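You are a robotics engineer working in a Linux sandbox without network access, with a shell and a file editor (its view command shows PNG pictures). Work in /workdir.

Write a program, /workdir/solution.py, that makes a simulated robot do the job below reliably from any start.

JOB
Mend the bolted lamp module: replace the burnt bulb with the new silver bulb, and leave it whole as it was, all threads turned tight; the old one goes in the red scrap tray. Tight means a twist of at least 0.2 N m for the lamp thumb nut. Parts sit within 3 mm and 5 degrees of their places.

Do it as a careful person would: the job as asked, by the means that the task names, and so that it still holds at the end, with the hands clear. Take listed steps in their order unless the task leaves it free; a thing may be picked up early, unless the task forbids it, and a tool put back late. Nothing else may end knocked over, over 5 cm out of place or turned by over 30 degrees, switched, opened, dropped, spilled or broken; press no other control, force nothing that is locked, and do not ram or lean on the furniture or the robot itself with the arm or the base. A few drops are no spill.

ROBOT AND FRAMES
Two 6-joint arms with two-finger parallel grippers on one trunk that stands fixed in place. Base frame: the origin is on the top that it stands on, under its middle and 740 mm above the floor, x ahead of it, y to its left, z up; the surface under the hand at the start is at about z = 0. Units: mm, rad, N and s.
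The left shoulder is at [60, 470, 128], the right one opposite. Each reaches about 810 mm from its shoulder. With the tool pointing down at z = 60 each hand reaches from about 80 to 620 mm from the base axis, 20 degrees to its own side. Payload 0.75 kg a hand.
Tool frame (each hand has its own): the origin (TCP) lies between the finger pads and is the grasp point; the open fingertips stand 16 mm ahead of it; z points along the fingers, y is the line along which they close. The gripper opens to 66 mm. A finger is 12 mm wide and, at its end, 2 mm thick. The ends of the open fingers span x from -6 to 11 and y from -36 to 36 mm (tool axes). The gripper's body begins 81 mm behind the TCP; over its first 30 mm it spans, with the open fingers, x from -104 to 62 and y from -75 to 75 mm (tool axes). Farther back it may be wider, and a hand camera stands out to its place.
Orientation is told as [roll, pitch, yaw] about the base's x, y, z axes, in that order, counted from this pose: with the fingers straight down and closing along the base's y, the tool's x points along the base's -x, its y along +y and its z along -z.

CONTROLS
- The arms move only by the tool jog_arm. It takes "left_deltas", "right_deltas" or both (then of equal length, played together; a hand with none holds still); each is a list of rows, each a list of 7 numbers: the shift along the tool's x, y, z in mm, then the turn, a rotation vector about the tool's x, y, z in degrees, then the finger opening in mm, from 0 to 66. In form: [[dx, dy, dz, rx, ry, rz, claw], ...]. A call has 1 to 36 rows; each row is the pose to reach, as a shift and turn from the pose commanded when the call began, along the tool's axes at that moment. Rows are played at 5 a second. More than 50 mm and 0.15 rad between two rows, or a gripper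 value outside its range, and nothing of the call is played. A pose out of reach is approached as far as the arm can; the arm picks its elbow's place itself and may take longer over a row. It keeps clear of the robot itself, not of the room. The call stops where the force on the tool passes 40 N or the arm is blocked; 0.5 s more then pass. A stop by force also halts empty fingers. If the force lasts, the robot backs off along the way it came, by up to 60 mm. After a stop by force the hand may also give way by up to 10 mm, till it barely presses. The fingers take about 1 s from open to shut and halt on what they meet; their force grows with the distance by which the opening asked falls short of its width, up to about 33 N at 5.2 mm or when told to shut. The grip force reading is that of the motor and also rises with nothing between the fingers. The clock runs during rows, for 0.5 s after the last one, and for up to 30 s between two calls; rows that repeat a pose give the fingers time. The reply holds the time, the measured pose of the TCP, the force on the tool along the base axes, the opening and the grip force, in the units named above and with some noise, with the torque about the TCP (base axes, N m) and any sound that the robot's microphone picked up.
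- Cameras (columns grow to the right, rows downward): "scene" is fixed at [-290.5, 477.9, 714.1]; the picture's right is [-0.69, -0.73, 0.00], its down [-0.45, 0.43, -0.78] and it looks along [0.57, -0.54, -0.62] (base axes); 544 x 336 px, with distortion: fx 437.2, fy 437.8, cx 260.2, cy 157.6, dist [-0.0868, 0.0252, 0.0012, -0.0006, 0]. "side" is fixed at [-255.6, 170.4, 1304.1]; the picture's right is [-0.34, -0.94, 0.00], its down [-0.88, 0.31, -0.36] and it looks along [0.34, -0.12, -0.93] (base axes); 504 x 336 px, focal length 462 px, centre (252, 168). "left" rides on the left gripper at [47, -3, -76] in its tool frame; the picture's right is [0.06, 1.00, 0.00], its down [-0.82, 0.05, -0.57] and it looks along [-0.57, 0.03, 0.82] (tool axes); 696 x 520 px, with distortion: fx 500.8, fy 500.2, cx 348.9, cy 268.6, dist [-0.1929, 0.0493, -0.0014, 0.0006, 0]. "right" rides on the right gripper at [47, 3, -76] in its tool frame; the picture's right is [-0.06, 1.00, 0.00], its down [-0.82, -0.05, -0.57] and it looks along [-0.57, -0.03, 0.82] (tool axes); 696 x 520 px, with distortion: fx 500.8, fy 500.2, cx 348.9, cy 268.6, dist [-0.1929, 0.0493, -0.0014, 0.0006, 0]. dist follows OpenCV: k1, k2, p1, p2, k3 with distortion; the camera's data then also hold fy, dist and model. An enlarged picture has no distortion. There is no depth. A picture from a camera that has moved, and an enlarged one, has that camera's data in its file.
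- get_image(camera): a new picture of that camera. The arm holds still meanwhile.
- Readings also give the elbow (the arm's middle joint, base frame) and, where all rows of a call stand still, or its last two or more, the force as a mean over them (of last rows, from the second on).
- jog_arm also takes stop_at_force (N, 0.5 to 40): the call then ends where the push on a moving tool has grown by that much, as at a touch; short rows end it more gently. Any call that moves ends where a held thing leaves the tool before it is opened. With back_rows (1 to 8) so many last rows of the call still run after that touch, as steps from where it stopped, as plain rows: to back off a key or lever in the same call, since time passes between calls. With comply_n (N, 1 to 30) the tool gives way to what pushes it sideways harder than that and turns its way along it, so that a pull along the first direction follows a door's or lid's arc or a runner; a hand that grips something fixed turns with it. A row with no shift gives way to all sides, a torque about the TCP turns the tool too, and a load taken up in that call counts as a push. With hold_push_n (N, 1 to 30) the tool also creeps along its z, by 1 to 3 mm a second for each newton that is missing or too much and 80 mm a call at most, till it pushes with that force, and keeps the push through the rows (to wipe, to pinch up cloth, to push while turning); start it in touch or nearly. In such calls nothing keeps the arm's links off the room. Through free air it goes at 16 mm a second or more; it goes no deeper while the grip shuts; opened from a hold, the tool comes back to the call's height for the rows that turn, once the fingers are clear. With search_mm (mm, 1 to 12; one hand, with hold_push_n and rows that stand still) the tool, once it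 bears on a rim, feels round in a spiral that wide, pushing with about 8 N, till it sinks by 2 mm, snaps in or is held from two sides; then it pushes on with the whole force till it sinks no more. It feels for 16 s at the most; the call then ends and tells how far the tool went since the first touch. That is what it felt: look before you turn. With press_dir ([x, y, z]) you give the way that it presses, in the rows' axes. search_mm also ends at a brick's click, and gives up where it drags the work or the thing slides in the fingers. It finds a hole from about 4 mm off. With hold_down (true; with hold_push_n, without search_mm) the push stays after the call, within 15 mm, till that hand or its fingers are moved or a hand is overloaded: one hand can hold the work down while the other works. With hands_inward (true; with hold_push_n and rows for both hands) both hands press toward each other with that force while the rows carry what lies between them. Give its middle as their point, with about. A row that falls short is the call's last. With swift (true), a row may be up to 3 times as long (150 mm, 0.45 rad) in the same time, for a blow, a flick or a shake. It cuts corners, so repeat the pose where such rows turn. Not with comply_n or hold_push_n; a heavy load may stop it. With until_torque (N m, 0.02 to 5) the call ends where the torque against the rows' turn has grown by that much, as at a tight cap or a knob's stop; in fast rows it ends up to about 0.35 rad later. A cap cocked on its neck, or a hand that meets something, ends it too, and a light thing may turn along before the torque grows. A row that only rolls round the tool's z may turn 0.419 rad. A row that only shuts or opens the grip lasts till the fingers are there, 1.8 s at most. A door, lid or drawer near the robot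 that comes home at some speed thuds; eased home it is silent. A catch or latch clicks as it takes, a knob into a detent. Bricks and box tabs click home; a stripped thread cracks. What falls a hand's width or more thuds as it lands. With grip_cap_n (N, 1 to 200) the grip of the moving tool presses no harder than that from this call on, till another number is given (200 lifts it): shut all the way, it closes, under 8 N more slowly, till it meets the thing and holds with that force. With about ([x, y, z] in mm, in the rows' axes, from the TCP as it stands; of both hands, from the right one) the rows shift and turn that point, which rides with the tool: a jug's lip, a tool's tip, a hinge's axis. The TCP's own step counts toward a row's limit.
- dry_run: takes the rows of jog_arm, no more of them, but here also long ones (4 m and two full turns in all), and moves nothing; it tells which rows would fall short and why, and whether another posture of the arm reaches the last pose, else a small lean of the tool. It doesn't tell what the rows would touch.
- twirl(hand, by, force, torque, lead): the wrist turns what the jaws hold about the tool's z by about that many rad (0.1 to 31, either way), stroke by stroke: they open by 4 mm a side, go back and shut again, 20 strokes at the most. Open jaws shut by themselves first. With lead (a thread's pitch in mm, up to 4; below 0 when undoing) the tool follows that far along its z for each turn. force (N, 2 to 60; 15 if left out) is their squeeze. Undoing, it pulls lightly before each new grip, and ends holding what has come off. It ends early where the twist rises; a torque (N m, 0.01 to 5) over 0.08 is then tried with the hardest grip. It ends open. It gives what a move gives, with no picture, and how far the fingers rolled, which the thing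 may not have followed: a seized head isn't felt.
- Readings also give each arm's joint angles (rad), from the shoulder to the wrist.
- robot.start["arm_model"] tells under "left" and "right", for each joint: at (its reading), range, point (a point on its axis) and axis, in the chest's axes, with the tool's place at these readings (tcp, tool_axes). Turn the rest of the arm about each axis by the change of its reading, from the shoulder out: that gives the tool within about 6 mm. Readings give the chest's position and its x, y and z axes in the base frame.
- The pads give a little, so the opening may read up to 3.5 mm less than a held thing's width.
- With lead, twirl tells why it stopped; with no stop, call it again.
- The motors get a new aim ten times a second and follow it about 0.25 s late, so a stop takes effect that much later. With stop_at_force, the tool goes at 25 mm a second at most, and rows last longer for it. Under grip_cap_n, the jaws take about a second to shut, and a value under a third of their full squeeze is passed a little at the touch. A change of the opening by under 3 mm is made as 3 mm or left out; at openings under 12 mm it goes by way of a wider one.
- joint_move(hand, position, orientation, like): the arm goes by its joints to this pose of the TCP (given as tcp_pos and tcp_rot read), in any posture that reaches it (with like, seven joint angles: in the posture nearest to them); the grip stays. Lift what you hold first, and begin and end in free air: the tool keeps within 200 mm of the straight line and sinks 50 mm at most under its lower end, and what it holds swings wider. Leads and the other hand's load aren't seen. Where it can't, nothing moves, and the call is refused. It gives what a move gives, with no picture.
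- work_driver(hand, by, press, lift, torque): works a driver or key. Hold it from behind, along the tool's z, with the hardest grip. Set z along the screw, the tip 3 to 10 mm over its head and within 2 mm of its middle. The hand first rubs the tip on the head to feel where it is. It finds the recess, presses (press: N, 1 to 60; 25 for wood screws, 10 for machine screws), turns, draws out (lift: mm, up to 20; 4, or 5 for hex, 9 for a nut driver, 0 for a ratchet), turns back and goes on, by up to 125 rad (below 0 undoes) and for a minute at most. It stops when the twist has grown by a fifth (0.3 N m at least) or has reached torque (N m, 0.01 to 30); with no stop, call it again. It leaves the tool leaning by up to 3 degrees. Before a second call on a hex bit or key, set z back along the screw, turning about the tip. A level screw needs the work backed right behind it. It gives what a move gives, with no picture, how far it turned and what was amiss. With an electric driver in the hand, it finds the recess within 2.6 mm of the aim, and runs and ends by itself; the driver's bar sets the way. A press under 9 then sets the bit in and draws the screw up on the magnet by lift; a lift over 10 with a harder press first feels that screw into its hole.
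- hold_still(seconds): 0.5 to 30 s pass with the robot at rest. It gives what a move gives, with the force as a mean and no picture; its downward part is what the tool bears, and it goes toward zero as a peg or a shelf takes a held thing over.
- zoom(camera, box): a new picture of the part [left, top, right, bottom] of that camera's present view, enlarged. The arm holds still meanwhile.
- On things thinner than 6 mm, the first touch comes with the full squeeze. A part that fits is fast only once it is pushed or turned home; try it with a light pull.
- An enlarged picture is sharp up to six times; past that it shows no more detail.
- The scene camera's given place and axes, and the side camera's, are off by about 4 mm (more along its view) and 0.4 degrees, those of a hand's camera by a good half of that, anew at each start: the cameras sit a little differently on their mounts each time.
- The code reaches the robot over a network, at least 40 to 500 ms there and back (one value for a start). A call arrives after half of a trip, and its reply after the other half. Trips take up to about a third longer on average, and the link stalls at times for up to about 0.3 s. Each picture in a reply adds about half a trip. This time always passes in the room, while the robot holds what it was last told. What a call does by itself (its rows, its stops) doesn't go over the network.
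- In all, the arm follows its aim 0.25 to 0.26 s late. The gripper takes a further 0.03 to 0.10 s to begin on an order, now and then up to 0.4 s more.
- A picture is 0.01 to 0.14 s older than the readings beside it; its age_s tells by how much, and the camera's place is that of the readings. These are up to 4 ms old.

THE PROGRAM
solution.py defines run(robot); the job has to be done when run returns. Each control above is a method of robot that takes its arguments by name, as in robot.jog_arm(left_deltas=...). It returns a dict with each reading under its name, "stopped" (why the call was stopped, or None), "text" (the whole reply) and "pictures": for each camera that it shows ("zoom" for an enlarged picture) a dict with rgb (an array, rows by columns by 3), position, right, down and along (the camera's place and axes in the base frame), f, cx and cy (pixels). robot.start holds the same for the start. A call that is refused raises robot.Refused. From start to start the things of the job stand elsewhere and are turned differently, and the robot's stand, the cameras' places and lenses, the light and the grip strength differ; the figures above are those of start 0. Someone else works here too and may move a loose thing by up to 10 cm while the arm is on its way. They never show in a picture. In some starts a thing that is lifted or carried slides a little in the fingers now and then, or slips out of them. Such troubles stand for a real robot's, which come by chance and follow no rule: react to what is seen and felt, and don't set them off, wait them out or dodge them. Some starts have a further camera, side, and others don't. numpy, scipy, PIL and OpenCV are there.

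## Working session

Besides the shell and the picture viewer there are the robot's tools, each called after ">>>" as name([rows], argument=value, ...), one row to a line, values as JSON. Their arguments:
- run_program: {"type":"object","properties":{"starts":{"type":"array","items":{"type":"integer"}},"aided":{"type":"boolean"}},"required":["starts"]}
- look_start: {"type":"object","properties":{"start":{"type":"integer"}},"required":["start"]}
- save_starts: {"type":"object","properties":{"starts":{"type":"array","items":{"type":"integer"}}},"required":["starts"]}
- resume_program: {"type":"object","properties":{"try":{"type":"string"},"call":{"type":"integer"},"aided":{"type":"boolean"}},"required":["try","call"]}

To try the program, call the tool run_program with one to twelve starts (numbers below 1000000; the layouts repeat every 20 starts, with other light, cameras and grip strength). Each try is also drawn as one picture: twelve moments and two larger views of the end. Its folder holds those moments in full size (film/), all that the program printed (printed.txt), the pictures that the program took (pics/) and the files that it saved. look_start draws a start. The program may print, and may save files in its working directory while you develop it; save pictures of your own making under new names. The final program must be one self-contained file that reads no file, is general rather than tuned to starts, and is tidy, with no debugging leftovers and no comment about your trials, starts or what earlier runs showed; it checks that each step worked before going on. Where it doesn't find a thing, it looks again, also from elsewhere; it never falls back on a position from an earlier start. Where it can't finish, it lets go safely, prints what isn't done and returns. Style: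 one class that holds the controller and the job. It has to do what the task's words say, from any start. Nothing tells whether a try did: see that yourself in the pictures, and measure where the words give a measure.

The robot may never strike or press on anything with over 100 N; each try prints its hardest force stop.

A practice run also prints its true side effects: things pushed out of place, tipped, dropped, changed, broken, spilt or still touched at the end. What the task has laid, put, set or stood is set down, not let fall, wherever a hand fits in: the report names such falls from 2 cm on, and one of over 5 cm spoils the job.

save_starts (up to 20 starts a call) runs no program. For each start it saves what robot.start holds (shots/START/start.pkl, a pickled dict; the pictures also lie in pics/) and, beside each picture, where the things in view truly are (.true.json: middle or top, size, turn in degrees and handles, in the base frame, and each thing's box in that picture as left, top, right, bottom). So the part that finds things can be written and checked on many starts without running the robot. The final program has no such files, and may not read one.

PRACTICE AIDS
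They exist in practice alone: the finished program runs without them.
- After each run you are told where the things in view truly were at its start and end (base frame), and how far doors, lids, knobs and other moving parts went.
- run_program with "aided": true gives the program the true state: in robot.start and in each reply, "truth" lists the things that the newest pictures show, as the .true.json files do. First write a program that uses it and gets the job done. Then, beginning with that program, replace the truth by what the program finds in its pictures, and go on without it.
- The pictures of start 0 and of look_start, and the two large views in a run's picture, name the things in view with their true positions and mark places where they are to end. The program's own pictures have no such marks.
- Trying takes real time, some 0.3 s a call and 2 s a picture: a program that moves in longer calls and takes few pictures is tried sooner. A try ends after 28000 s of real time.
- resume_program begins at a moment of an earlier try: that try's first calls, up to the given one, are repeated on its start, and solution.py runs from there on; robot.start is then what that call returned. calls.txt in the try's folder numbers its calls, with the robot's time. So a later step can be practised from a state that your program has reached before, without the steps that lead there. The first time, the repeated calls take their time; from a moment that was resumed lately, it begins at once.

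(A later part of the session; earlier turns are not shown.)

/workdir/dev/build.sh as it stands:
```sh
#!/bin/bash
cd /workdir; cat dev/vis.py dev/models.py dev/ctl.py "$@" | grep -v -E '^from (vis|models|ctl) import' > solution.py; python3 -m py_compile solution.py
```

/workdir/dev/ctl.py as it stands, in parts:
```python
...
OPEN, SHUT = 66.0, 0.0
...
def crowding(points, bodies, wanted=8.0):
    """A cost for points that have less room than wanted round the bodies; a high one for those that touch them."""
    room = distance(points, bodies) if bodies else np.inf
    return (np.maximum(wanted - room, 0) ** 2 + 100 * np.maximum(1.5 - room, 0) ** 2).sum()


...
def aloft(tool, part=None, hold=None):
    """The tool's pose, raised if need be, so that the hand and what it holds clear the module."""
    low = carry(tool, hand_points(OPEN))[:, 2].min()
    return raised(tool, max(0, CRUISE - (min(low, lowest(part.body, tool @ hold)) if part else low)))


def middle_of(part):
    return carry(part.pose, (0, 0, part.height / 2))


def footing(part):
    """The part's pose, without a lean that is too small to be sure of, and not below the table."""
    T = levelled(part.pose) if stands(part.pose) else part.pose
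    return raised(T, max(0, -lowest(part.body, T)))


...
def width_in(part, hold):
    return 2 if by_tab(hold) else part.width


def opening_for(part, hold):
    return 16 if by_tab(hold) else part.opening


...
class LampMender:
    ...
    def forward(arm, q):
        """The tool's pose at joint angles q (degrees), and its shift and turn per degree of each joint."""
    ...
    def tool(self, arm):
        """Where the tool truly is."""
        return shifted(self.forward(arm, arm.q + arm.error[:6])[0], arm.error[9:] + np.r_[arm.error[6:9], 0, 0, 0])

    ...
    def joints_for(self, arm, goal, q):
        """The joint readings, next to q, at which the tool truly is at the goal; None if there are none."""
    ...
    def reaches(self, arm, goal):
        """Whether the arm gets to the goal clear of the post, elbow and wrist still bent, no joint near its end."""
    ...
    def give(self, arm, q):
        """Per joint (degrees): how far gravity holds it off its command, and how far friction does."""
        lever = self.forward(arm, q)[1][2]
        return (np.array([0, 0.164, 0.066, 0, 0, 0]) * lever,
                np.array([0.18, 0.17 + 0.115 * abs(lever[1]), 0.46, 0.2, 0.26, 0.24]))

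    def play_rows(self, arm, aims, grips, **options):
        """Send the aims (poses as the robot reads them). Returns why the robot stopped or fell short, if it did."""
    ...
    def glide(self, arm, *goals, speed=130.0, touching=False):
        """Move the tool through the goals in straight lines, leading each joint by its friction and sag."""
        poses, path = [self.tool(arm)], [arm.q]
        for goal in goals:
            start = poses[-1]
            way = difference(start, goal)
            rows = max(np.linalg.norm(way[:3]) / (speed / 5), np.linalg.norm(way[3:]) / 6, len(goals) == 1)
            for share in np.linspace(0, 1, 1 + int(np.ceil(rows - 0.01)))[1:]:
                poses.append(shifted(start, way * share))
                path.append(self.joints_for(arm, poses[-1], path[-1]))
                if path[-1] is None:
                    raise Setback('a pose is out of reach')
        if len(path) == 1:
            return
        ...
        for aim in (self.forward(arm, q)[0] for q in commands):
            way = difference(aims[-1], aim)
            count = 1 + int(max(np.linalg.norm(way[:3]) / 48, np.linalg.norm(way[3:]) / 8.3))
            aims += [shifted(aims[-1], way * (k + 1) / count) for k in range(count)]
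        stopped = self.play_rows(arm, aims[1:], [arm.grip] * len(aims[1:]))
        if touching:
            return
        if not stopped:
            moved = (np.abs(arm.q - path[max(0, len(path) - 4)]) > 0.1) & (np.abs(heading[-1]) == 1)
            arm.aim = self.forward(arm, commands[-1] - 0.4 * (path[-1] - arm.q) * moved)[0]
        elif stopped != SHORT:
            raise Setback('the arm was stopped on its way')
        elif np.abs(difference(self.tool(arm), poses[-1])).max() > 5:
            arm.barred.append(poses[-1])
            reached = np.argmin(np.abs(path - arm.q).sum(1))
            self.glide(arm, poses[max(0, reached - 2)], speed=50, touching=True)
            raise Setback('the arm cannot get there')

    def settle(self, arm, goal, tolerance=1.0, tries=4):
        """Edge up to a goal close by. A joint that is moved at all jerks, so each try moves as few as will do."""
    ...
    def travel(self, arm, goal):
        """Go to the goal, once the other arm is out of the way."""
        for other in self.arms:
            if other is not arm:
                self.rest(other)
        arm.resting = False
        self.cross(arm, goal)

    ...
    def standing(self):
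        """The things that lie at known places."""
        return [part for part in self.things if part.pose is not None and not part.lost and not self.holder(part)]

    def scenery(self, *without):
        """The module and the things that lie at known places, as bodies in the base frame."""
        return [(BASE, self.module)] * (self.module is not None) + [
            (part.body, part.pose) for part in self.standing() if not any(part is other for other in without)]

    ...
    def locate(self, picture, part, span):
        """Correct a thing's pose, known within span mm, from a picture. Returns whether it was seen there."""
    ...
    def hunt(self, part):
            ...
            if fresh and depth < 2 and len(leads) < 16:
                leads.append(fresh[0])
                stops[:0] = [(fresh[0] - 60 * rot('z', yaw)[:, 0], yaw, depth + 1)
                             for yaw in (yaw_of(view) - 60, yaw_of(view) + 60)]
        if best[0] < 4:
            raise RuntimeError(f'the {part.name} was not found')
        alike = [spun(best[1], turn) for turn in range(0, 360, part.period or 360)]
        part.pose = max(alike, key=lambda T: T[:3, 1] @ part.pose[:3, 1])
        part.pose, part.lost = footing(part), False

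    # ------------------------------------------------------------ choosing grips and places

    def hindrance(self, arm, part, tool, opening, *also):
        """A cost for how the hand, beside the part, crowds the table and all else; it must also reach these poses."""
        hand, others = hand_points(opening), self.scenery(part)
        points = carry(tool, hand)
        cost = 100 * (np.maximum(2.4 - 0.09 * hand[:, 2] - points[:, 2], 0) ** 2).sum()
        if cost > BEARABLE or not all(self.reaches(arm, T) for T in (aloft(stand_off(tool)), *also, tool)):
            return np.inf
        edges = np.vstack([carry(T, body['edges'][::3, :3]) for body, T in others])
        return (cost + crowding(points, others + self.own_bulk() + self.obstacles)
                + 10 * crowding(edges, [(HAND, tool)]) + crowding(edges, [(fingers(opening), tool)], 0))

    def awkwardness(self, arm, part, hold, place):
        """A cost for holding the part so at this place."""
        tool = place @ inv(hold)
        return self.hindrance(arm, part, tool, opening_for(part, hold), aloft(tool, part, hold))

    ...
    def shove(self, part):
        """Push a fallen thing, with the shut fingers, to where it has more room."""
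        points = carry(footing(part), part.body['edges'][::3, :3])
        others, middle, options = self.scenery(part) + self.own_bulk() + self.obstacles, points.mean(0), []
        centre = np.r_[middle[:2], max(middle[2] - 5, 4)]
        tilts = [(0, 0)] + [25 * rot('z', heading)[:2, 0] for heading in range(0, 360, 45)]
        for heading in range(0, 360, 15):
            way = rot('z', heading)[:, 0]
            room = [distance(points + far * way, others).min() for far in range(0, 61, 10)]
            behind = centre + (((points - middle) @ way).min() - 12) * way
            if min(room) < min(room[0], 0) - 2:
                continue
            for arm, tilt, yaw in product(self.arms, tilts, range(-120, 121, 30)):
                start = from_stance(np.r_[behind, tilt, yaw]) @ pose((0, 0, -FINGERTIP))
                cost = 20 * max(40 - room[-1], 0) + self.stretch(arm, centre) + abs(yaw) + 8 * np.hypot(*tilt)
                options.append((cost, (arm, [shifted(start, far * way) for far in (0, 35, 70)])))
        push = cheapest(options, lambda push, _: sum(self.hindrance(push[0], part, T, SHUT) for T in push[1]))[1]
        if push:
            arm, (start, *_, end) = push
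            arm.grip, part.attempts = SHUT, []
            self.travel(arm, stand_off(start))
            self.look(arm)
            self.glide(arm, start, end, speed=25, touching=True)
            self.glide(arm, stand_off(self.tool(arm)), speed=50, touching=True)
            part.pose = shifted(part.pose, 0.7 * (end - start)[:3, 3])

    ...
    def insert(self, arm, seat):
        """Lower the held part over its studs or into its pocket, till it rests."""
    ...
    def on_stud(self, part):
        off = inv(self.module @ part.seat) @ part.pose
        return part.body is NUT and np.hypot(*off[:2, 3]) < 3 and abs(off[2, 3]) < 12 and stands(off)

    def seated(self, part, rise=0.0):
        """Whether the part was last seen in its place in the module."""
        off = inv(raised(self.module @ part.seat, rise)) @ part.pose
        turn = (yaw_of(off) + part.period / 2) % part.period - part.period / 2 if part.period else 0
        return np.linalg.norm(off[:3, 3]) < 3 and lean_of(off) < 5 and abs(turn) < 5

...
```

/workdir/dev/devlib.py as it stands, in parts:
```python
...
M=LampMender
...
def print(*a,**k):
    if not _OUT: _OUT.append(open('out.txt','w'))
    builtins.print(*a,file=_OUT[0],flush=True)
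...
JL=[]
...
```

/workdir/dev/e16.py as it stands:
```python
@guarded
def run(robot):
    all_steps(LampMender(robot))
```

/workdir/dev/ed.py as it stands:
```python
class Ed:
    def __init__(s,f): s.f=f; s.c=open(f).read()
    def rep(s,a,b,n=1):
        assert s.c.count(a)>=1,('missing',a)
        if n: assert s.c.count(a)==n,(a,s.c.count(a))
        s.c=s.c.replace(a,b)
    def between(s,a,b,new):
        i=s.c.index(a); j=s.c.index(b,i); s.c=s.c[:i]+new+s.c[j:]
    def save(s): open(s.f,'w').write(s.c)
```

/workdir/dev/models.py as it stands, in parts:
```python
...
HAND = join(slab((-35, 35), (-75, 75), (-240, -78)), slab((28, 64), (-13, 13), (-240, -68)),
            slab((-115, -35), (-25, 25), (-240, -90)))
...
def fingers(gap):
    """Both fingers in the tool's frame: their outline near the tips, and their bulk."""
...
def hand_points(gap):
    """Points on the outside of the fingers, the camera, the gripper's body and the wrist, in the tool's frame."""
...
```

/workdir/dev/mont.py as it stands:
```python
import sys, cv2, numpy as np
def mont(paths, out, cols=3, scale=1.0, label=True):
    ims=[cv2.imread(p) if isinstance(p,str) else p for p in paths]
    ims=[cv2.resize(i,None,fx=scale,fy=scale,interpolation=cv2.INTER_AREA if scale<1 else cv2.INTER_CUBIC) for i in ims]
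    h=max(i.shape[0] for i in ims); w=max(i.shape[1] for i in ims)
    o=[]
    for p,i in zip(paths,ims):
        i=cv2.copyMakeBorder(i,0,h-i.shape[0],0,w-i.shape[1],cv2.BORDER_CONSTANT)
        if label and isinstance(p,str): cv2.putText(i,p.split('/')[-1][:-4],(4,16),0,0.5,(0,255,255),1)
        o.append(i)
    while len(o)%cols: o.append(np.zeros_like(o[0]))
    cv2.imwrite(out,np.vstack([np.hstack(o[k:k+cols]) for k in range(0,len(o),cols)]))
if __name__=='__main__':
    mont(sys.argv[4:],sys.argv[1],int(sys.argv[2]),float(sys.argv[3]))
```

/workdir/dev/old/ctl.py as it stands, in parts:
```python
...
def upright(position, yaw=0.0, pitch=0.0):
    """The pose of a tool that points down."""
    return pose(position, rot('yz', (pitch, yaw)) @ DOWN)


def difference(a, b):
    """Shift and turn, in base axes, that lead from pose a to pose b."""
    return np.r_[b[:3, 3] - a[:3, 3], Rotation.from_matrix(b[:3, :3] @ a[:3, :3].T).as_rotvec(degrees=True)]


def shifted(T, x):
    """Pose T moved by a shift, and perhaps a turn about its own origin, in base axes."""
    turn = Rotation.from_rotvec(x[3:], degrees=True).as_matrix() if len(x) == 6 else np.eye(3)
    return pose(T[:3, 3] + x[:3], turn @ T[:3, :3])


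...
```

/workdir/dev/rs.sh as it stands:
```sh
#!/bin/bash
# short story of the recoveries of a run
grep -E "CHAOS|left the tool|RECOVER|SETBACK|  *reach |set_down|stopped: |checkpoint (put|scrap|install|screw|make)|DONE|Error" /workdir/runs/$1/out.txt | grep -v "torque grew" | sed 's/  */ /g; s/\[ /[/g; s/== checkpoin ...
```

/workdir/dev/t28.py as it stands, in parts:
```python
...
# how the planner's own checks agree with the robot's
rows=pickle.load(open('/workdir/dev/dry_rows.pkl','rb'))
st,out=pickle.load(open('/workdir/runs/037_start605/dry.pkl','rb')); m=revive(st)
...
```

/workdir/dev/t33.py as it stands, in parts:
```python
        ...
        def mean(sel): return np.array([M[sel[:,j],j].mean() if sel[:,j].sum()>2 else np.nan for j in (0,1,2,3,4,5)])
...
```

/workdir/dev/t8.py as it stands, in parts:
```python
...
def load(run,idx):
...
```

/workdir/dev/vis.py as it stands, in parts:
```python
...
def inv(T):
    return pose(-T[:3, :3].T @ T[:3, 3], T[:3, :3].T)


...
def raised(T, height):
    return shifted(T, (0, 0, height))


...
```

```bash
cd /workdir && cat > /tmp/p1.py <<'EOF'
import sys; sys.path.insert(0,'/workdir/dev')
from ed import Ed
e=Ed('/workdir/dev/ctl.py')
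e.rep('''    def hindrance(self, arm, part, tool, opening, *also):
        """A cost for how the hand, beside the part, crowds the table and all else; it must also reach these poses."""
        hand, others = hand_points(opening), self.scenery(part)
''','''    def hindrance(self, arm, part, tool, gaps, *also):
        """A cost for how the hand at the part crowds all else, as its fingers pass through these gaps.

        It is infinite unless the arm reaches the tool's pose, and the further ones also.
        """
        hand, others = hand_points(max(gaps)), self.scenery(part)
''')
e.rep('''                + 10 * crowding(edges, [(HAND, tool)]) + crowding(edges, [(fingers(opening), tool)], 0))''',
'''                + 10 * crowding(edges, [(HAND, tool)]) + crowding(edges, [(fingers(gap), tool) for gap in gaps], 0))''')
e.rep('''        tool = place @ inv(hold)
        return self.hindrance(arm, part, tool, opening_for(part, hold), aloft(tool, part, hold))''',
'''        tool, gaps = place @ inv(hold), np.linspace(width_in(part, hold), opening_for(part, hold), 4).round()
        return self.hindrance(arm, part, tool, gaps, aloft(tool, part, hold))''')
e.rep('self.hindrance(push[0], part, T, SHUT)','self.hindrance(push[0], part, T, [SHUT])')
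e.rep('''        part.pose, part.lost = footing(part), False
''','''        part.pose, part.lost = footing(part), False
        for other in self.standing():
            gap = np.linalg.norm(middle_of(other) - middle_of(part)) - other.reach - part.reach
            if other is not part and gap < 30 and not self.seated(other) and not self.on_stud(other):
                any(self.locate(picture, other, 14) for picture, _ in earlier[::-1])
''')
e.save()
EOF
python3 /tmp/p1.py
cat > dev/e25.py <<'EOF'
# settle variants at hover poses
import inspect,textwrap
def glide_v(self, arm, *goals, speed=130.0, touching=False):
    poses, path = [self.tool(arm)], [arm.q]
    for goal in goals:
        start = poses[-1]
        way = difference(start, goal)
        rows = max(np.linalg.norm(way[:3]) / (speed / 5), np.linalg.norm(way[3:]) / 6, len(goals) == 1)
        for share in np.linspace(0, 1, 1 + int(np.ceil(rows - 0.01)))[1:]:
            poses.append(shifted(start, way * share))
            path.append(self.joints_for(arm, poses[-1], path[-1]))
    if len(path) == 1: return
    steps = np.diff(path, axis=0)
    heading = np.clip(steps * len(steps) / 0.03, -1, 1)
    gives = [self.give(arm, q) for q in path]
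    commands = [q + sag + play * h for q, (sag, play), h in zip(path, gives, np.vstack([heading[:1], heading]))]
    commands += [commands[-1]] * 2 + [path[-1] + gives[-1][0]]
    aims = [arm.aim]
    for aim in (self.forward(arm, q)[0] for q in commands):
        way = difference(aims[-1], aim)
        count = 1 + int(max(np.linalg.norm(way[:3]) / 48, np.linalg.norm(way[3:]) / 8.3))
        aims += [shifted(aims[-1], way * (k + 1) / count) for k in range(count)]
    stopped = self.play_rows(arm, aims[1:], [arm.grip] * len(aims[1:]))
    JL.append(dict(side=arm.side,q0=path[0],want=path[-1],got=arm.q.copy(),k=dict(speed=speed),n=len(goals),call=self.ncalls,v=self.v,trial=self.trial))
    if touching or stopped: return
    moved = np.abs(arm.q - path[max(0, len(path) - 4)]) > 0.1
    led = np.abs(heading[-1]) == 1
    gain = dict(A=0.4*(moved&led), B=np.where(led,0.4,1.0)*moved, C=np.where(led,0.4,1.0*moved), D=0.5+0*moved, E=np.where(led,0.7,1.5*moved))[self.v]
    arm.aim = self.forward(arm, commands[-1] - gain * (path[-1] - arm.q))[0]
@guarded
def run(robot):
    M.glide=glide_v
    m=LampMender(robot); m.v='A'; m.trial=-1
    rng=np.random.default_rng(int(abs(robot.start['right_tcp_pos'][0])*10)); R=[]
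    for arm in m.arms:
        for k in range(11):
            while True:
                goal=upright((rng.uniform(150,310),arm.sign*rng.uniform(-80,190),140),rng.uniform(-80,40)*arm.sign)
                far=upright((rng.uniform(180,310),arm.sign*rng.uniform(50,330),160),rng.uniform(-80,40)*arm.sign)
                if m.reaches(arm,goal) and m.reaches(arm,raised(goal,20)) and m.reaches(arm,far): break
            for v in rng.permutation(list('ABCDE')):
                m.v=v; m.trial+=1
                m.travel(arm,far); m.travel(arm,raised(goal,18)); m.glide(arm,raised(goal,4),speed=40); m.glide(arm,raised(goal,.5),speed=40,touching=True)
                g=shifted(goal,np.r_[rng.normal(0,.3,3),0,0,0]); n=m.ncalls
                m.settle(arm,g,0.45,8); d=difference(m.tool(arm),g); n=m.ncalls-n
                m.glide(arm,raised(g,-6.5),speed=12,touching=True); d2=difference(m.tool(arm),raised(g,-6.5))
                R.append(dict(v=v,n=n,d=d,d2=d2,q=arm.q.copy(),side=arm.side)); pickle.dump(R,open('R.pkl','wb'))
EOF
dev/build.sh dev/devlib.py dev/e25.py
```

```text
(no output)
```

>>> run_program(starts=[716,736,756,718], aided=false)

```text
start 716: the program ran to its end; ended at 1854 s after 869 calls; force stops 0; side effects: none; picture: runs/044_start716/film.png
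truly, at the start (base frame, mm): new silver bulb middle [346.0, 175.0, 28.0], turned 129.0 degrees; bulb clamp middle [300.0, 0.0, 39.0], turned -90.0 degrees; heat shield middle [300.0, 0.0, 72.0], turned -90.0 degrees; spacer sleeve middle [300.0, 42.0, 49.0], turned -90.0 degrees; spacer sleeve middle [300.0, -42.0, 49.0], turned -90.0 degrees; lamp thumb nut middle [300.0, 42.0, 79.0], turned -90.0 degrees; lamp thumb nut middle [300.0, -42.0, 79.0], turned -90.0 degrees; burnt bulb middle [300.0, 0.0, 52.0], turned -90.0 degrees; red scrap tray top [320.0, -290.0, 4.0], turned -90.0 degrees; red scrap tray middle [320.0, -290.0, 18.0], turned -90.0 degrees; lamp module leaflet middle [590.0, 96.0, 133.0], turned -93.0 degrees
truly, at the end (base frame, mm): new silver bulb middle [346.0, 175.0, 28.0], turned 129.0 degrees; bulb clamp middle [300.0, 0.0, 39.0], turned -90.0 degrees; heat shield middle [300.0, 0.0, 72.0], turned -90.0 degrees; spacer sleeve middle [300.0, 42.0, 49.0], turned -90.0 degrees; lamp thumb nut middle [300.0, 42.0, 79.0], turned -90.0 degrees; lamp thumb nut middle [300.0, -42.0, 79.0], turned -90.0 degrees; burnt bulb middle [300.0, 0.0, 52.0], turned -90.0 degrees; red scrap tray top [320.0, -290.0, 4.0], turned -90.0 degrees; red scrap tray middle [320.0, -290.0, 18.0], turned -90.0 degrees; lamp module leaflet middle [590.0, 96.0, 133.0], turned -93.0 degrees

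start 736: the program ran to its end; ended at 2055 s after 938 calls; force stops 0; side effects: none; picture: runs/044_start736/film.png
truly, at the start (base frame, mm): new silver bulb middle [346.0, 175.0, 28.0], turned 129.0 degrees; bulb clamp middle [300.0, 0.0, 39.0], turned -90.0 degrees; heat shield middle [300.0, 0.0, 72.0], turned -90.0 degrees; spacer sleeve middle [300.0, 42.0, 49.0], turned -90.0 degrees; spacer sleeve middle [300.0, -42.0, 49.0], turned -90.0 degrees; lamp thumb nut middle [300.0, 42.0, 79.0], turned -90.0 degrees; lamp thumb nut middle [300.0, -42.0, 79.0], turned -90.0 degrees; burnt bulb middle [300.0, 0.0, 52.0], turned -90.0 degrees; red scrap tray top [320.0, -290.0, 4.0], turned -90.0 degrees; red scrap tray middle [320.0, -290.0, 18.0], turned -90.0 degrees; lamp module leaflet middle [590.0, 96.0, 133.0], turned -93.0 degrees
truly, at the end (base frame, mm): new silver bulb middle [346.0, 175.0, 28.0], turned 129.0 degrees; bulb clamp middle [300.0, 0.0, 39.0], turned -90.0 degrees; heat shield middle [300.0, 0.0, 72.0], turned -90.0 degrees; spacer sleeve middle [300.0, 42.0, 49.0], turned -90.0 degrees; lamp thumb nut middle [300.0, 42.0, 79.0], turned -90.0 degrees; lamp thumb nut middle [300.0, -42.0, 79.0], turned -90.0 degrees; burnt bulb middle [300.0, 0.0, 52.0], turned -90.0 degrees; red scrap tray top [320.0, -290.0, 4.0], turned -90.0 degrees; red scrap tray middle [320.0, -290.0, 18.0], turned -90.0 degrees; lamp module leaflet middle [590.0, 96.0, 133.0], turned -93.0 degrees

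start 756: the program ran to its end; ended at 2167 s after 899 calls; force stops 0; side effects: none; picture: runs/044_start756/film.png
truly, at the start (base frame, mm): new silver bulb middle [346.0, 176.0, 28.0], turned 129.0 degrees; bulb clamp middle [300.0, 0.0, 39.0], turned -90.0 degrees; heat shield middle [300.0, 0.0, 72.0], turned -90.0 degrees; spacer sleeve middle [300.0, 42.0, 49.0], turned -90.0 degrees; spacer sleeve middle [300.0, -42.0, 49.0], turned -90.0 degrees; lamp thumb nut middle [300.0, 42.0, 79.0], turned -90.0 degrees; lamp thumb nut middle [300.0, -42.0, 79.0], turned -90.0 degrees; burnt bulb middle [300.0, 0.0, 52.0], turned -90.0 degrees; red scrap tray top [320.0, -290.0, 4.0], turned -90.0 degrees; red scrap tray middle [320.0, -290.0, 18.0], turned -90.0 degrees; lamp module leaflet middle [590.0, 96.0, 133.0], turned -93.0 degrees
truly, at the end (base frame, mm): new silver bulb middle [346.0, 176.0, 28.0], turned 129.0 degrees; bulb clamp middle [300.0, 0.0, 39.0], turned -90.0 degrees; heat shield middle [300.0, 0.0, 72.0], turned -90.0 degrees; spacer sleeve middle [300.0, 42.0, 49.0], turned -90.0 degrees; spacer sleeve middle [300.0, -42.0, 49.0], turned -90.0 degrees; lamp thumb nut middle [300.0, 42.0, 79.0], turned -90.0 degrees; lamp thumb nut middle [300.0, -42.0, 79.0], turned -90.0 degrees; burnt bulb middle [300.0, 0.0, 52.0], turned -90.0 degrees; red scrap tray top [320.0, -290.0, 4.0], turned -90.0 degrees; red scrap tray middle [320.0, -290.0, 18.0], turned -90.0 degrees; lamp module leaflet middle [590.0, 96.0, 133.0], turned -93.0 degrees

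start 718: the program ran to its end; ended at 1812 s after 813 calls; force stops 0; side effects: none; picture: runs/044_start718/film.png
truly, at the start (base frame, mm): new silver bulb middle [231.0, 305.0, 28.0], turned -62.0 degrees; bulb clamp middle [250.0, 150.0, 39.0], turned -90.0 degrees; heat shield middle [250.0, 150.0, 72.0], turned -90.0 degrees; spacer sleeve middle [250.0, 108.0, 49.0], turned -90.0 degrees; lamp thumb nut middle [250.0, 192.0, 79.0], turned -90.0 degrees; lamp thumb nut middle [250.0, 108.0, 79.0], turned -90.0 degrees; burnt bulb middle [250.0, 150.0, 52.0], turned -90.0 degrees; red scrap tray top [270.0, -140.0, 4.0], turned -90.0 degrees; lamp module leaflet middle [537.0, 169.0, 133.0], turned -88.0 degrees; red scrap tray middle [270.0, -140.0, 18.0], turned -90.0 degrees
truly, at the end (base frame, mm): new silver bulb middle [231.0, 305.0, 28.0], turned -62.0 degrees; bulb clamp middle [250.0, 150.0, 39.0], turned -90.0 degrees; heat shield middle [250.0, 150.0, 72.0], turned -90.0 degrees; spacer sleeve middle [250.0, 108.0, 49.0], turned -90.0 degrees; lamp thumb nut middle [250.0, 192.0, 79.0], turned -90.0 degrees; lamp thumb nut middle [250.0, 108.0, 79.0], turned -90.0 degrees; burnt bulb middle [250.0, 150.0, 52.0], turned -90.0 degrees; red scrap tray top [270.0, -140.0, 4.0], turned -90.0 degrees; red scrap tray middle [270.0, -140.0, 18.0], turned -90.0 degrees; lamp module leaflet middle [537.0, 169.0, 133.0], turned -88.0 degrees
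```

```bash
cd /workdir && cat > dev/t35.py <<'EOF'
import pickle,glob,sys,numpy as np
np.set_printoptions(precision=2,suppress=True,linewidth=200)
R=[dict(r,run=f.split('/')[-2]) for f in sorted(glob.glob(f'/workdir/runs/{sys.argv[1]}_*/R.pkl')) for r in pickle.load(open(f,'rb'))]
for v in sorted({r['v'] for r in R}):
    S=[r for r in R if r['v']==v]; n=np.array([r['n'] for r in S]); d=np.array([r['d'] for r in S]); d2=np.array([r['d2'] for r in S])
    xy=np.hypot(*d[:,:2].T); xy2=np.hypot(*d2[:,:2].T)
    print(v,len(S),f'n {n.mean():.2f} n8 {np.mean(n>=8):.2f} xy {xy.mean():.2f} >0.6 {np.mean(xy>.6):.2f} |z| {np.abs(d[:,2]).mean():.2f} z<-1.5 {np.mean(d[:,2]>1.5):.2f} after xy {xy2.mean():.2f} z {d2[:,2].mean():+.2f}±{d2[:,2].std():.2f}',[round(np.mean([r['n'] for r in S if r['run']==k]),1).item() for k in sorted({r['run'] for r in R})])
q=np.array([r['q'][2] for r in R]); n=np.array([r['n'] for r in R])
for a,b in((0,55),(55,70),(70,85),(85,100),(100,200)): s=(q>=a)&(q<b); print(a,b,s.sum(),n[s].mean().round(2) if s.any() else '')
EOF
python3 dev/t35.py 044; tail -3 runs/044_start716/out.txt
```

```text
A 88 n 2.84 n8 0.15 xy 0.35 >0.6 0.06 |z| 0.51 z<-1.5 0.00 after xy 0.77 z +0.11±1.03 [2.3, 2.3, 3.2, 3.6]
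B 88 n 3.35 n8 0.18 xy 0.38 >0.6 0.10 |z| 0.49 z<-1.5 0.01 after xy 0.76 z +0.32±1.08 [3.4, 1.7, 4.8, 3.5]
C 88 n 2.90 n8 0.10 xy 0.36 >0.6 0.08 |z| 0.44 z<-1.5 0.00 after xy 0.74 z +0.29±0.87 [3.5, 2.5, 2.8, 2.7]
D 88 n 2.78 n8 0.08 xy 0.32 >0.6 0.05 |z| 0.45 z<-1.5 0.00 after xy 0.77 z +0.42±0.79 [2.5, 2.5, 3.7, 2.4]
E 88 n 3.02 n8 0.14 xy 0.37 >0.6 0.07 |z| 0.49 z<-1.5 0.00 after xy 0.93 z +0.27±1.05 [2.7, 2.9, 3.1, 3.5]
0 55 6 2.5
55 70 92 3.63
70 85 136 3.06
85 100 79 2.27
100 200 127 2.89
  settle 2 [ 0.01  0.06  0.42  0.25 -0.46  0.14]
  settle 1 [ 0.13 -0.1  -0.   -0.45 -0.09 -0.23]
MEM 180 MB cpu 12
```

```bash
cd /workdir; for d in runs/0[23]*_start* runs/042_*; do if [ -f $d/out.txt ] && ! grep -q CHAOS $d/out.txt; then n=$(grep -c -E 'left the tool' $d/out.txt); s=$(grep -c SETBACK $d/out.txt); [ $s -gt 0 ] && echo "$d left=$n setbacks=$s $(grep -m1 SETBACK $d/out.txt)"; fi; done
```

```text
runs/022_start12 left=0 setbacks=10    !! SETBACK the robot refused a call: row 9 steps farther than a row can; nothing moved
runs/022_start18 left=2 setbacks=11    !! SETBACK the bulb clamp is not where it should be
runs/022_start8 left=0 setbacks=1    !! SETBACK the bulb clamp is not where it should be
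runs/025_start120 left=0 setbacks=1    !! SETBACK the new bulb is not where it should be
runs/025_start123 left=1 setbacks=1    !! SETBACK the heat shield is not where it should be
runs/025_start125 left=1 setbacks=1    !! SETBACK the thumb nut is not where it should be
runs/025_start129 left=0 setbacks=10    !! SETBACK the bulb clamp is not where it should be
runs/025_start132 left=0 setbacks=10    !! SETBACK the robot refused a call: row 6 steps farther than a row can; nothing moved
runs/032_start303 left=0 setbacks=1    !! SETBACK the new bulb is not where it should be
runs/033_start303 left=0 setbacks=2    !! SETBACK the arm cannot get there
runs/034_start407 left=1 setbacks=1    !! SETBACK the bulb clamp is not where it should be
runs/034_start411 left=1 setbacks=1    !! SETBACK the heat shield is not where it should be
runs/034_start413 left=0 setbacks=1    !! SETBACK the new bulb is not where it should be
runs/038_start605 left=0 setbacks=1    !! SETBACK the thumb nut is not where it should be
runs/042_start706 left=0 setbacks=1    !! SETBACK the bulb clamp is not where it should be
```

```bash
cd /workdir && cat > /tmp/p2.py <<'EOF'
import sys; sys.path.insert(0,'/workdir/dev')
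from ed import Ed
e=Ed('/workdir/dev/ctl.py')
e.rep('''            moved = (np.abs(arm.q - path[max(0, len(path) - 4)]) > 0.1) & (np.abs(heading[-1]) == 1)
            arm.aim = self.forward(arm, commands[-1] - 0.4 * (path[-1] - arm.q) * moved)[0]
''','''            arm.aim = self.forward(arm, commands[-1] - 0.5 * (path[-1] - arm.q))[0]
''')
e.rep('''        """Move the tool through the goals in straight lines, leading each joint by its friction and sag."""
''','''        """Move the tool through the goals in straight lines, leading each joint by its friction and sag.

        Unless it is meant to touch something, half of what it then misses is made up for in the moves that follow.
        """
''')
e.save()
EOF
python3 /tmp/p2.py; python3 dev/t31.py 2>&1 | tail -24 | cut -c1-170; dev/build.sh dev/devlib.py dev/e16.py; cat dev/chaos.py dev/e20.py
```

```text
 0 [252.  59.] r[144.   0.] l[132.  96.] l[312. 252.][0, 0] l[360.  96.] l[360. 156.] l[252. 348.][0, 0]  14.9
 1 [251.  40.] r[ 288. -108.] l[132.  84.] l[132. -12.][0, 0] l[192. -72.] l[288. 180.] l[264. 300.][0, 0]  14.4
 2 [162. 110.] l[120. 252.] l[132. -24.] l[240. 372.][0, 0] l[264. 216.] l[252.  48.] l[216. -24.][0, 0]  15.6
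 3 [251.  -5.] l[252. 144.] r[ 252. -156.] r[132. -12.][0, 0] l[324. 132.] r[ 180. -144.] r[ 120. -204.][0, 0]  15.3
 4 [154.  10.] l[276.  48.] r[ 156. -132.] r[276. -12.][0, 0] l[240. 144.] r[ 240. -120.] r[ 300. -108.][0, 0]  13.1
 5 [160. 111.] l[120. 264.] l[132. -24.] l[252. 348.][0, 53] l[264. 192.] l[252. 120.] l[192. -48.][0, 148]  15.0
 6 [244.  77.] l[132.  24.] l[240. 228.] l[144. 252.][0, 0] l[132.  96.] l[348. 132.] l[336. 240.][0, 0]  15.3
 7 [252.  14.] l[228. 156.] r[ 252. -132.] r[132.   0.][0, 0] l[300. 156.] r[ 324. -120.] r[348. -12.][0, 0]  15.7
 8 [199.  78.] l[204. 228.] l[132. 228.] l[204. 300.][0, 0] l[108.  36.] l[264. 216.] l[ 96. 156.][0, 0]  15.0
 9 [165.  65.] l[204. 216.] l[264. 108.] l[168. 300.][0, 0] l[264. 180.] l[264.  48.] l[324. 324.][0, 0]  14.2
10 [198.  44.] r[108.   0.] l[180. 192.] l[312.  72.][0, 0] l[108. 168.] l[120. 228.] l[204. 288.][0, 0]  13.6
11 [247. -46.] r[132.   0.] r[ 252. -192.] r[ 132. -108.][0, 0] r[360. -96.] r[ 324. -180.] r[ 156. -216.][0, 0]  12.6
12 [211. 150.] l[204. 300.] l[156.   0.] l[108. 144.][0, 0] l[120. 276.] l[216.  12.] l[276. 312.][0, 0]  15.0
13 [109.  52.] l[108. 216.] l[216.  24.] l[312. 252.][0, 0] l[216.  84.] l[192.  60.] l[264. 348.][0, 0]  15.7
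14 [146. 114.] l[144. 264.] l[264. 120.] l[264. 216.][0, 0] l[192. 240.] l[264.  36.] l[168. -36.][0, 0]  14.7
16 [308.  19.] l[264. 168.] r[ 312. -132.] r[144.   0.][0, 0] l[204. 132.] r[ 240. -120.] r[132.  96.][0, 0]  16.1
17 [134.  88.] l[252. 132.] l[252.  48.] l[300. 240.][0, 0] l[192. 312.] l[228.  84.] l[300. 336.][0, 0]  14.4
18 [254. 153.] l[372. 192.] l[204.  12.] l[132. 168.][0, 0] l[348. 276.] l[360.  96.] l[348. 360.][0, 0]  15.1
19 [294.  42.] l[180.  84.] l[180.  12.] l[384. 192.][0, 0] l[192. 156.] l[120.  36.] l[348. 288.][0, 0]  14.7
[ 288.  252.   17. -180.   -2.   -0.] 180.0 [288. 255.  26. -16.  -0.  91.]
('left', np.float64(129.99999999999997))
('left', np.float64(164.99999999999997))
RNG=np.random.default_rng(0); CHAOS=dict(p=0.5,done=set(),once=True)
_cross=M.cross
def cross(self,arm,goal):
    part=arm.held
    far=np.linalg.norm(goal[:2,3]-self.tool(arm)[:2,3])
    if part and far>60 and id(part) not in CHAOS['done'] and RNG.random()<CHAOS['p']:
        CHAOS['done'].add(id(part))
        a,b=stance(self.tool(arm)),stance(goal); u=RNG.uniform(0.1,0.9)
        _cross(self,arm,aloft(from_stance(a+(b-a)*u),part,arm.hold))
        d=(b-a)[:3]*(1,1,0); d=d/np.linalg.norm(d)
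        arm.held=None
        self.play_rows(arm,[shifted(arm.aim,d*k*15) for k in (1,2,3)],[part.width+10]*3)
        part.pose=self.tool(arm)@arm.hold; part.fell=True
        self.play_rows(arm,[arm.aim]*3,[0]*3)
        print('   !! CHAOS drop',part.name,part.pose[:3,3])
        self.miss(part)
    _cross(self,arm,goal)
M.cross=cross
@guarded
def run(robot):
    global RNG
    RNG=np.random.default_rng(int(abs(robot.start['left_tcp_pos'][0])*10))
    all_steps(LampMender(robot),0,14)
```

>>> run_program(starts=[717,706,707,709], aided=false)

```text
start 717: the program ran to its end; ended at 1614 s after 717 calls; force stops 0; side effects: none; picture: runs/045_start717/film.png
truly, at the start (base frame, mm): new silver bulb middle [174.0, 248.0, 28.0], turned -119.0 degrees; bulb clamp middle [150.0, 100.0, 39.0], turned -90.0 degrees; heat shield middle [150.0, 100.0, 72.0], turned -90.0 degrees; spacer sleeve middle [150.0, 58.0, 49.0], turned -90.0 degrees; lamp thumb nut middle [150.0, 142.0, 79.0], turned -90.0 degrees; lamp thumb nut middle [150.0, 58.0, 79.0], turned -90.0 degrees; burnt bulb middle [150.0, 100.0, 52.0], turned -90.0 degrees; red scrap tray top [170.0, -190.0, 4.0], turned -90.0 degrees; red scrap tray middle [170.0, -190.0, 18.0], turned -90.0 degrees
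truly, at the end (base frame, mm): new silver bulb middle [150.0, 100.0, 52.0], turned -90.0 degrees; bulb clamp middle [150.0, 101.0, 39.0], turned -91.0 degrees; heat shield middle [151.0, 99.0, 73.0], turned -90.0 degrees; lamp thumb nut middle [150.0, 142.0, 79.0], turned -6.0 degrees; lamp thumb nut middle [150.0, 58.0, 79.0], turned -65.0 degrees; burnt bulb middle [170.0, -189.0, 32.0], turned -120.0 degrees; red scrap tray top [170.0, -190.0, 4.0], turned -90.0 degrees; red scrap tray middle [170.0, -190.0, 18.0], turned -90.0 degrees; lamp module leaflet middle [443.0, -26.0, 133.0], turned -93.0 degrees

start 706: the program ran to its end; ended at 1721 s after 703 calls; force stops 0; side effects: none; picture: runs/045_start706/film.png
truly, at the start (base frame, mm): new silver bulb middle [310.0, 301.0, 28.0], turned -90.0 degrees; bulb clamp middle [250.0, 50.0, 39.0], turned -90.0 degrees; heat shield middle [250.0, 50.0, 72.0], turned -90.0 degrees; spacer sleeve middle [250.0, 8.0, 49.0], turned -90.0 degrees; lamp thumb nut middle [250.0, 92.0, 79.0], turned -90.0 degrees; lamp thumb nut middle [250.0, 8.0, 79.0], turned -90.0 degrees; burnt bulb middle [250.0, 50.0, 52.0], turned -90.0 degrees; red scrap tray top [270.0, -240.0, 4.0], turned -90.0 degrees; lamp module leaflet middle [522.0, -22.0, 133.0], turned -87.0 degrees; red scrap tray middle [270.0, -240.0, 18.0], turned -90.0 degrees
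truly, at the end (base frame, mm): new silver bulb middle [250.0, 50.0, 52.0], turned -91.0 degrees; bulb clamp middle [249.0, 50.0, 39.0], turned -90.0 degrees; heat shield middle [249.0, 51.0, 73.0], turned -90.0 degrees; spacer sleeve middle [249.0, 9.0, 49.0], turned -90.0 degrees; lamp thumb nut middle [250.0, 92.0, 79.0], turned -147.0 degrees; lamp thumb nut middle [250.0, 8.0, 79.0], turned -165.0 degrees; burnt bulb middle [272.0, -241.0, 32.0], turned -90.0 degrees; red scrap tray top [270.0, -240.0, 4.0], turned -90.0 degrees; red scrap tray middle [270.0, -240.0, 18.0], turned -90.0 degrees

start 707: the program ran to its end; ended at 1653 s after 740 calls; force stops 0; side effects: none; picture: runs/045_start707/film.png
truly, at the start (base frame, mm): new silver bulb middle [369.0, 60.0, 28.0], turned -122.0 degrees; bulb clamp middle [250.0, 0.0, 39.0], turned -90.0 degrees; heat shield middle [250.0, 0.0, 72.0], turned -90.0 degrees; lamp thumb nut middle [250.0, 42.0, 79.0], turned -90.0 degrees; lamp thumb nut middle [250.0, -42.0, 79.0], turned -90.0 degrees; burnt bulb middle [250.0, 0.0, 52.0], turned -90.0 degrees; red scrap tray top [270.0, -290.0, 4.0], turned -90.0 degrees; red scrap tray middle [270.0, -290.0, 18.0], turned -90.0 degrees; lamp module leaflet middle [529.0, -66.0, 133.0], turned -87.0 degrees
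truly, at the end (base frame, mm): new silver bulb middle [250.0, 0.0, 52.0], turned -90.0 degrees; bulb clamp middle [251.0, 0.0, 39.0], turned -90.0 degrees; heat shield middle [250.0, 0.0, 73.0], turned -91.0 degrees; lamp thumb nut middle [250.0, 42.0, 79.0], turned 48.0 degrees; lamp thumb nut middle [250.0, -42.0, 79.0], turned -2.0 degrees; burnt bulb middle [269.0, -289.0, 32.0], turned -90.0 degrees; red scrap tray top [270.0, -290.0, 4.0], turned -90.0 degrees; red scrap tray middle [270.0, -290.0, 18.0], turned -90.0 degrees

start 709: the program ran to its end; ended at 1494 s after 727 calls; force stops 0; side effects: none; picture: runs/045_start709/film.png
truly, at the start (base frame, mm): new silver bulb middle [91.0, 194.0, 28.0], turned -24.0 degrees; bulb clamp middle [150.0, 50.0, 39.0], turned -90.0 degrees; heat shield middle [150.0, 50.0, 72.0], turned -90.0 degrees; spacer sleeve middle [150.0, 8.0, 49.0], turned -90.0 degrees; lamp thumb nut middle [150.0, 92.0, 79.0], turned -90.0 degrees; lamp thumb nut middle [150.0, 8.0, 79.0], turned -90.0 degrees; burnt bulb middle [150.0, 50.0, 52.0], turned -90.0 degrees; red scrap tray top [170.0, -240.0, 4.0], turned -90.0 degrees; lamp module leaflet middle [384.0, 15.0, 133.0], turned -98.0 degrees; red scrap tray middle [170.0, -240.0, 18.0], turned -90.0 degrees
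truly, at the end (base frame, mm): new silver bulb middle [150.0, 50.0, 52.0], turned 0.0 degrees; bulb clamp middle [150.0, 50.0, 39.0], turned -91.0 degrees; heat shield middle [150.0, 50.0, 73.0], turned -90.0 degrees; spacer sleeve middle [149.0, 8.0, 49.0], turned -90.0 degrees; lamp thumb nut middle [150.0, 92.0, 79.0], turned 8.0 degrees; lamp thumb nut middle [150.0, 8.0, 79.0], turned -74.0 degrees; burnt bulb middle [170.0, -243.0, 32.0], turned -91.0 degrees; red scrap tray top [170.0, -240.0, 4.0], turned -90.0 degrees; red scrap tray middle [170.0, -240.0, 18.0], turned -90.0 degrees; lamp module leaflet middle [384.0, 15.0, 133.0], turned -98.0 degrees
```

```bash
cd /workdir; for s in 717 706 707 709; do echo "## $s"; W=150 dev/rs.sh 045_start$s; grep -E '^  settle' runs/045_start$s/out.txt | awk '{printf "%s ",$2}'; echo; grep -E "insert|checkpoint (install|screw)" runs/045_start$s/out.txt | awk '{for(i=1;i<=NF;i++) if($i=="call") printf "%s:%s ",$3,$(i+1)}'; echo; done; tail -n+20 dev/sm.py
```

```text
## 717
4 1 5 3 0 1 1 1 0 3 5 0 8 2 3 2 1 8 4 
install:253 insert:262 install:277 insert:285 install:314 insert:321 install:341 insert:351 install:368 insert:376 install:395 insert:402 screw_down:426 install:495 insert:504 screw_down:545 
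## 706
 SETBACK the new bulb MISSING
RECOVER new bulb call 245 t 633
install new bulb call 249 t 646
 reach left new bulb [256 419 55 0 -0 -15 ] pitch 0
 call 377 stopped: stopped in row 7 (left hand): the held thing left the tool; the commanded pose is now the measured one
 SETBACK the heat shield MISSING
RECOVER heat shield call 378 t 932
install heat shield call 382 t 957
 reach left heat shield [144 251 18 0 -0 90] pitch 0
3 4 2 3 4 7 1 4 0 5 3 6 1 
install:240 install:249 insert:256 install:270 insert:279 install:299 insert:307 install:328 insert:337 install:369 install:382 insert:390 install:412 insert:419 screw_down:436 install:505 insert:513 screw_down:525 
## 707
7 2 3 4 0 8 2 8 2 4 3 0 2 0 6 1 
install:269 insert:278 install:296 insert:304 install:341 insert:349 install:384 insert:393 install:422 insert:430 install:446 insert:455 screw_down:472 install:543 insert:553 screw_down:565 
## 709
 SETBACK the thumb nut MISSING
RECOVER thumb nut call 399 t 817
install thumb nut call 405 t 832
 reach left thumb nut [281 144 23 26 -8 72] pitch 60
 set_down [252 324 0] lean 8 [260 322 26 8 48 -9]
 reach left thumb nut [251 324 25 0 -0 -15 ] pitch 0
 call 429 stopped: stopped in row 7 (left hand): the held thing left the tool; the commanded pose is now the measured one
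 SETBACK the thumb nut MISSING
RECOVER thumb nut call 430 t 890
install thumb nut call 434 t 897
 reach left thumb nut [229 377 14 6 45 -9] pitch 135
 set_down [252 324 12] lean 90 [259 325 17 7 -44 8]
 SETBACK the thumb nut MISSING
RECOVER thumb nut call 448 t 929
install thumb nut call 452 t 939
 reach left thumb nut [274 327 18 -6 42 8] pitch 45
 set_down [252 324 0] lean 0 [246 322 22 12 -43 16]
 reach left thumb nut [252 323 25 0 -0 -15 ] pitch 0
1 4 3 1 1 8 1 2 8 2 0 3 0 
install:256 insert:265 install:277 insert:284 install:305 insert:313 install:329 insert:336 install:359 insert:366 install:395 install:405 install:434 install:452 insert:478 screw_down:495 install:566 insert:574 screw_down:585 
        elif ' locate ' in l:
            v=vec(l); sc=float(re.search(r'(True|False) ([\d.]+)',l).group(2)); show='False' in l or np.abs(v[:3]).max()>3 or sc<0.48
        elif ' module ' in l and not l.endswith('no'):
            v=vec(l); show=np.abs(v[:3]).max()>3 and bool(step)
        elif l.startswith('  touch'):
            v=vec(l); show=v[2]<-3
        elif l.startswith('  settle'):
            v=vec(l); show=np.hypot(*v[:2])>1
        elif '!!' in l: show='torque grew' not in l or 'put_aside' in step
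        elif l.startswith(('DONE','Trace','<run','  File','Trouble','Astray','NOT')) or 'Error' in l:
            if tw: out.append('   tw '+' '.join(tw[-7:])); tw=[]
            show=True
        if show: out.append(f'{step.split(" t ")[0][:32]:32s}|'+re.sub(r' +',' ',l)[:170])
    print('\n'.join(out[:int(__import__('os').environ.get('N',30))]))
```

```bash
cd /workdir && awk '/checkpoint install thumb nut call 395/,/checkpoint install thumb nut call 405/' runs/045_start709/out.txt | sed 's/  */ /g' | cut -c1-190; grep -E "set_down|checkpoint put" runs/045_start709/out.txt | sed 's/  */ /g'| cut -c1-150 | head -16; ls runs/045_start709/pics/*.png | sed 's/.*\///' | awk -F_ '$1>=425 && $1<=470' | tr '\n' ' '
```

```text
== checkpoint install thumb nut call 395 t 805.8
 plan 0.1s left
 reach left thumb nut [264.32 71.32 25. 0. -0. 45. ] pitch 0
 [94] module 0.42/382 no
 [94] locate thumb nut True 0.79/133 [-0.27 0.56 -1.3 -0.01 0.14 0. ] 
 [95] module 0.50/60 no
 [95] locate thumb nut False 0.03/131 [0. 0. 0. 0. 0. 0.] 
 !! SETBACK the thumb nut is not where it should be
== checkpoint RECOVER thumb nut call 399 t 817.0
 [96] module 0.66/253 [ 0.29 -0.07 -0.23 -0.04 0.15 0.01]
 [96] sightings 0.0s [] TRUE 
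 [97] module 0.58/379 [ 2.12 -0.2 2.04 0.03 0.39 0.3 ]
 [97] sightings 0.6s [[284.0, 155.0, 10.0]] [288. 166. 13.] lean 88; [282. 145. 9.] lean 89; TRUE 
 [98] module 0.56/139 [-0.08 -0.47 0.35 -0.41 0.23 -0.08]
 [98] sightings 0.7s [[281.0, 140.0, 5.0]] [286. 163. 9.] lean 90; [276. 132. 9.] lean 89; TRUE 
 [98] confirm 10.9 0.76/141 [288. 166. 13.] lean 88
 [98] confirm 7.5 0.66/139 [278. 135. 14.] lean 89
 [98] confirm 9.9 0.74/185 [286. 164. 10.] lean 90
 [98] confirm 4.7 0.53/141 [280. 143. 16.] lean 88
== checkpoint install thumb nut call 405 t 832.9
== checkpoint put_aside thumb nut call 26 t 83.0
 set_down [204. 216. 0.] lean 0 [204.11 215.91 25.75 -0.05 -0.01 -15.08]
== checkpoint put_aside thumb nut call 99 t 237.7
 set_down [264. 72. 0.] lean 0 [263.58 72.7 25.34 -0.81 -0.22 -60.38]
== checkpoint put_aside heat shield call 177 t 392.7
 set_down [168. 300. 0.] lean 0 [166.71 299.9 24.86 0.06 -2.61 -0.07]
== checkpoint put_aside spacer sleeve call 192 t 423.0
 set_down [264. 180. 0.] lean 0 [264.52 179.39 31.9 0.04 -0.13 -44.5 ]
== checkpoint put_aside spacer sleeve call 208 t 452.6
 set_down [252. 24. 0.] lean 0 [252.07 23.83 32.1 -0.08 0.05 -59.5 ]
== checkpoint put_aside bulb clamp call 224 t 483.8
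 set_down [324. 324. 0.] lean 0 [324.12 323.97 22.97 -0.37 -0.67 -0.16]
 set_down [ 182.02 -227.7 4. ] lean 0 [ 183.42 -227.39 59.18 0.2 0.29 13.89]
 set_down [252. 324. 0.96] lean 8 [260.76 322.5 26.3 8.18 48.47 -9.55]
 set_down [252. 324. 12.69] lean 90 [259.16 325.03 17.61 7.1 -44.91 8.73]
 set_down [252. 324. 0.] lean 0 [246.07 322.21 22.99 12.86 -43.55 16.54]
435_left.png 440_left.png 443_left.png 445_left.png 447_left.png 450_left.png 452_left.png 454_left.png 457_left.png 459_left.png 463_left.png 465_left.png 468_left.png 
```

```bash
cd /workdir && python3 dev/mont.py view/m.png 4 0.5 $(ls runs/045_start709/pics/*.png | awk -F/ '{split($NF,a,"_"); if (a[1]+0>=440 && a[1]+0<=470) print}')
```

```text
(no output)
```

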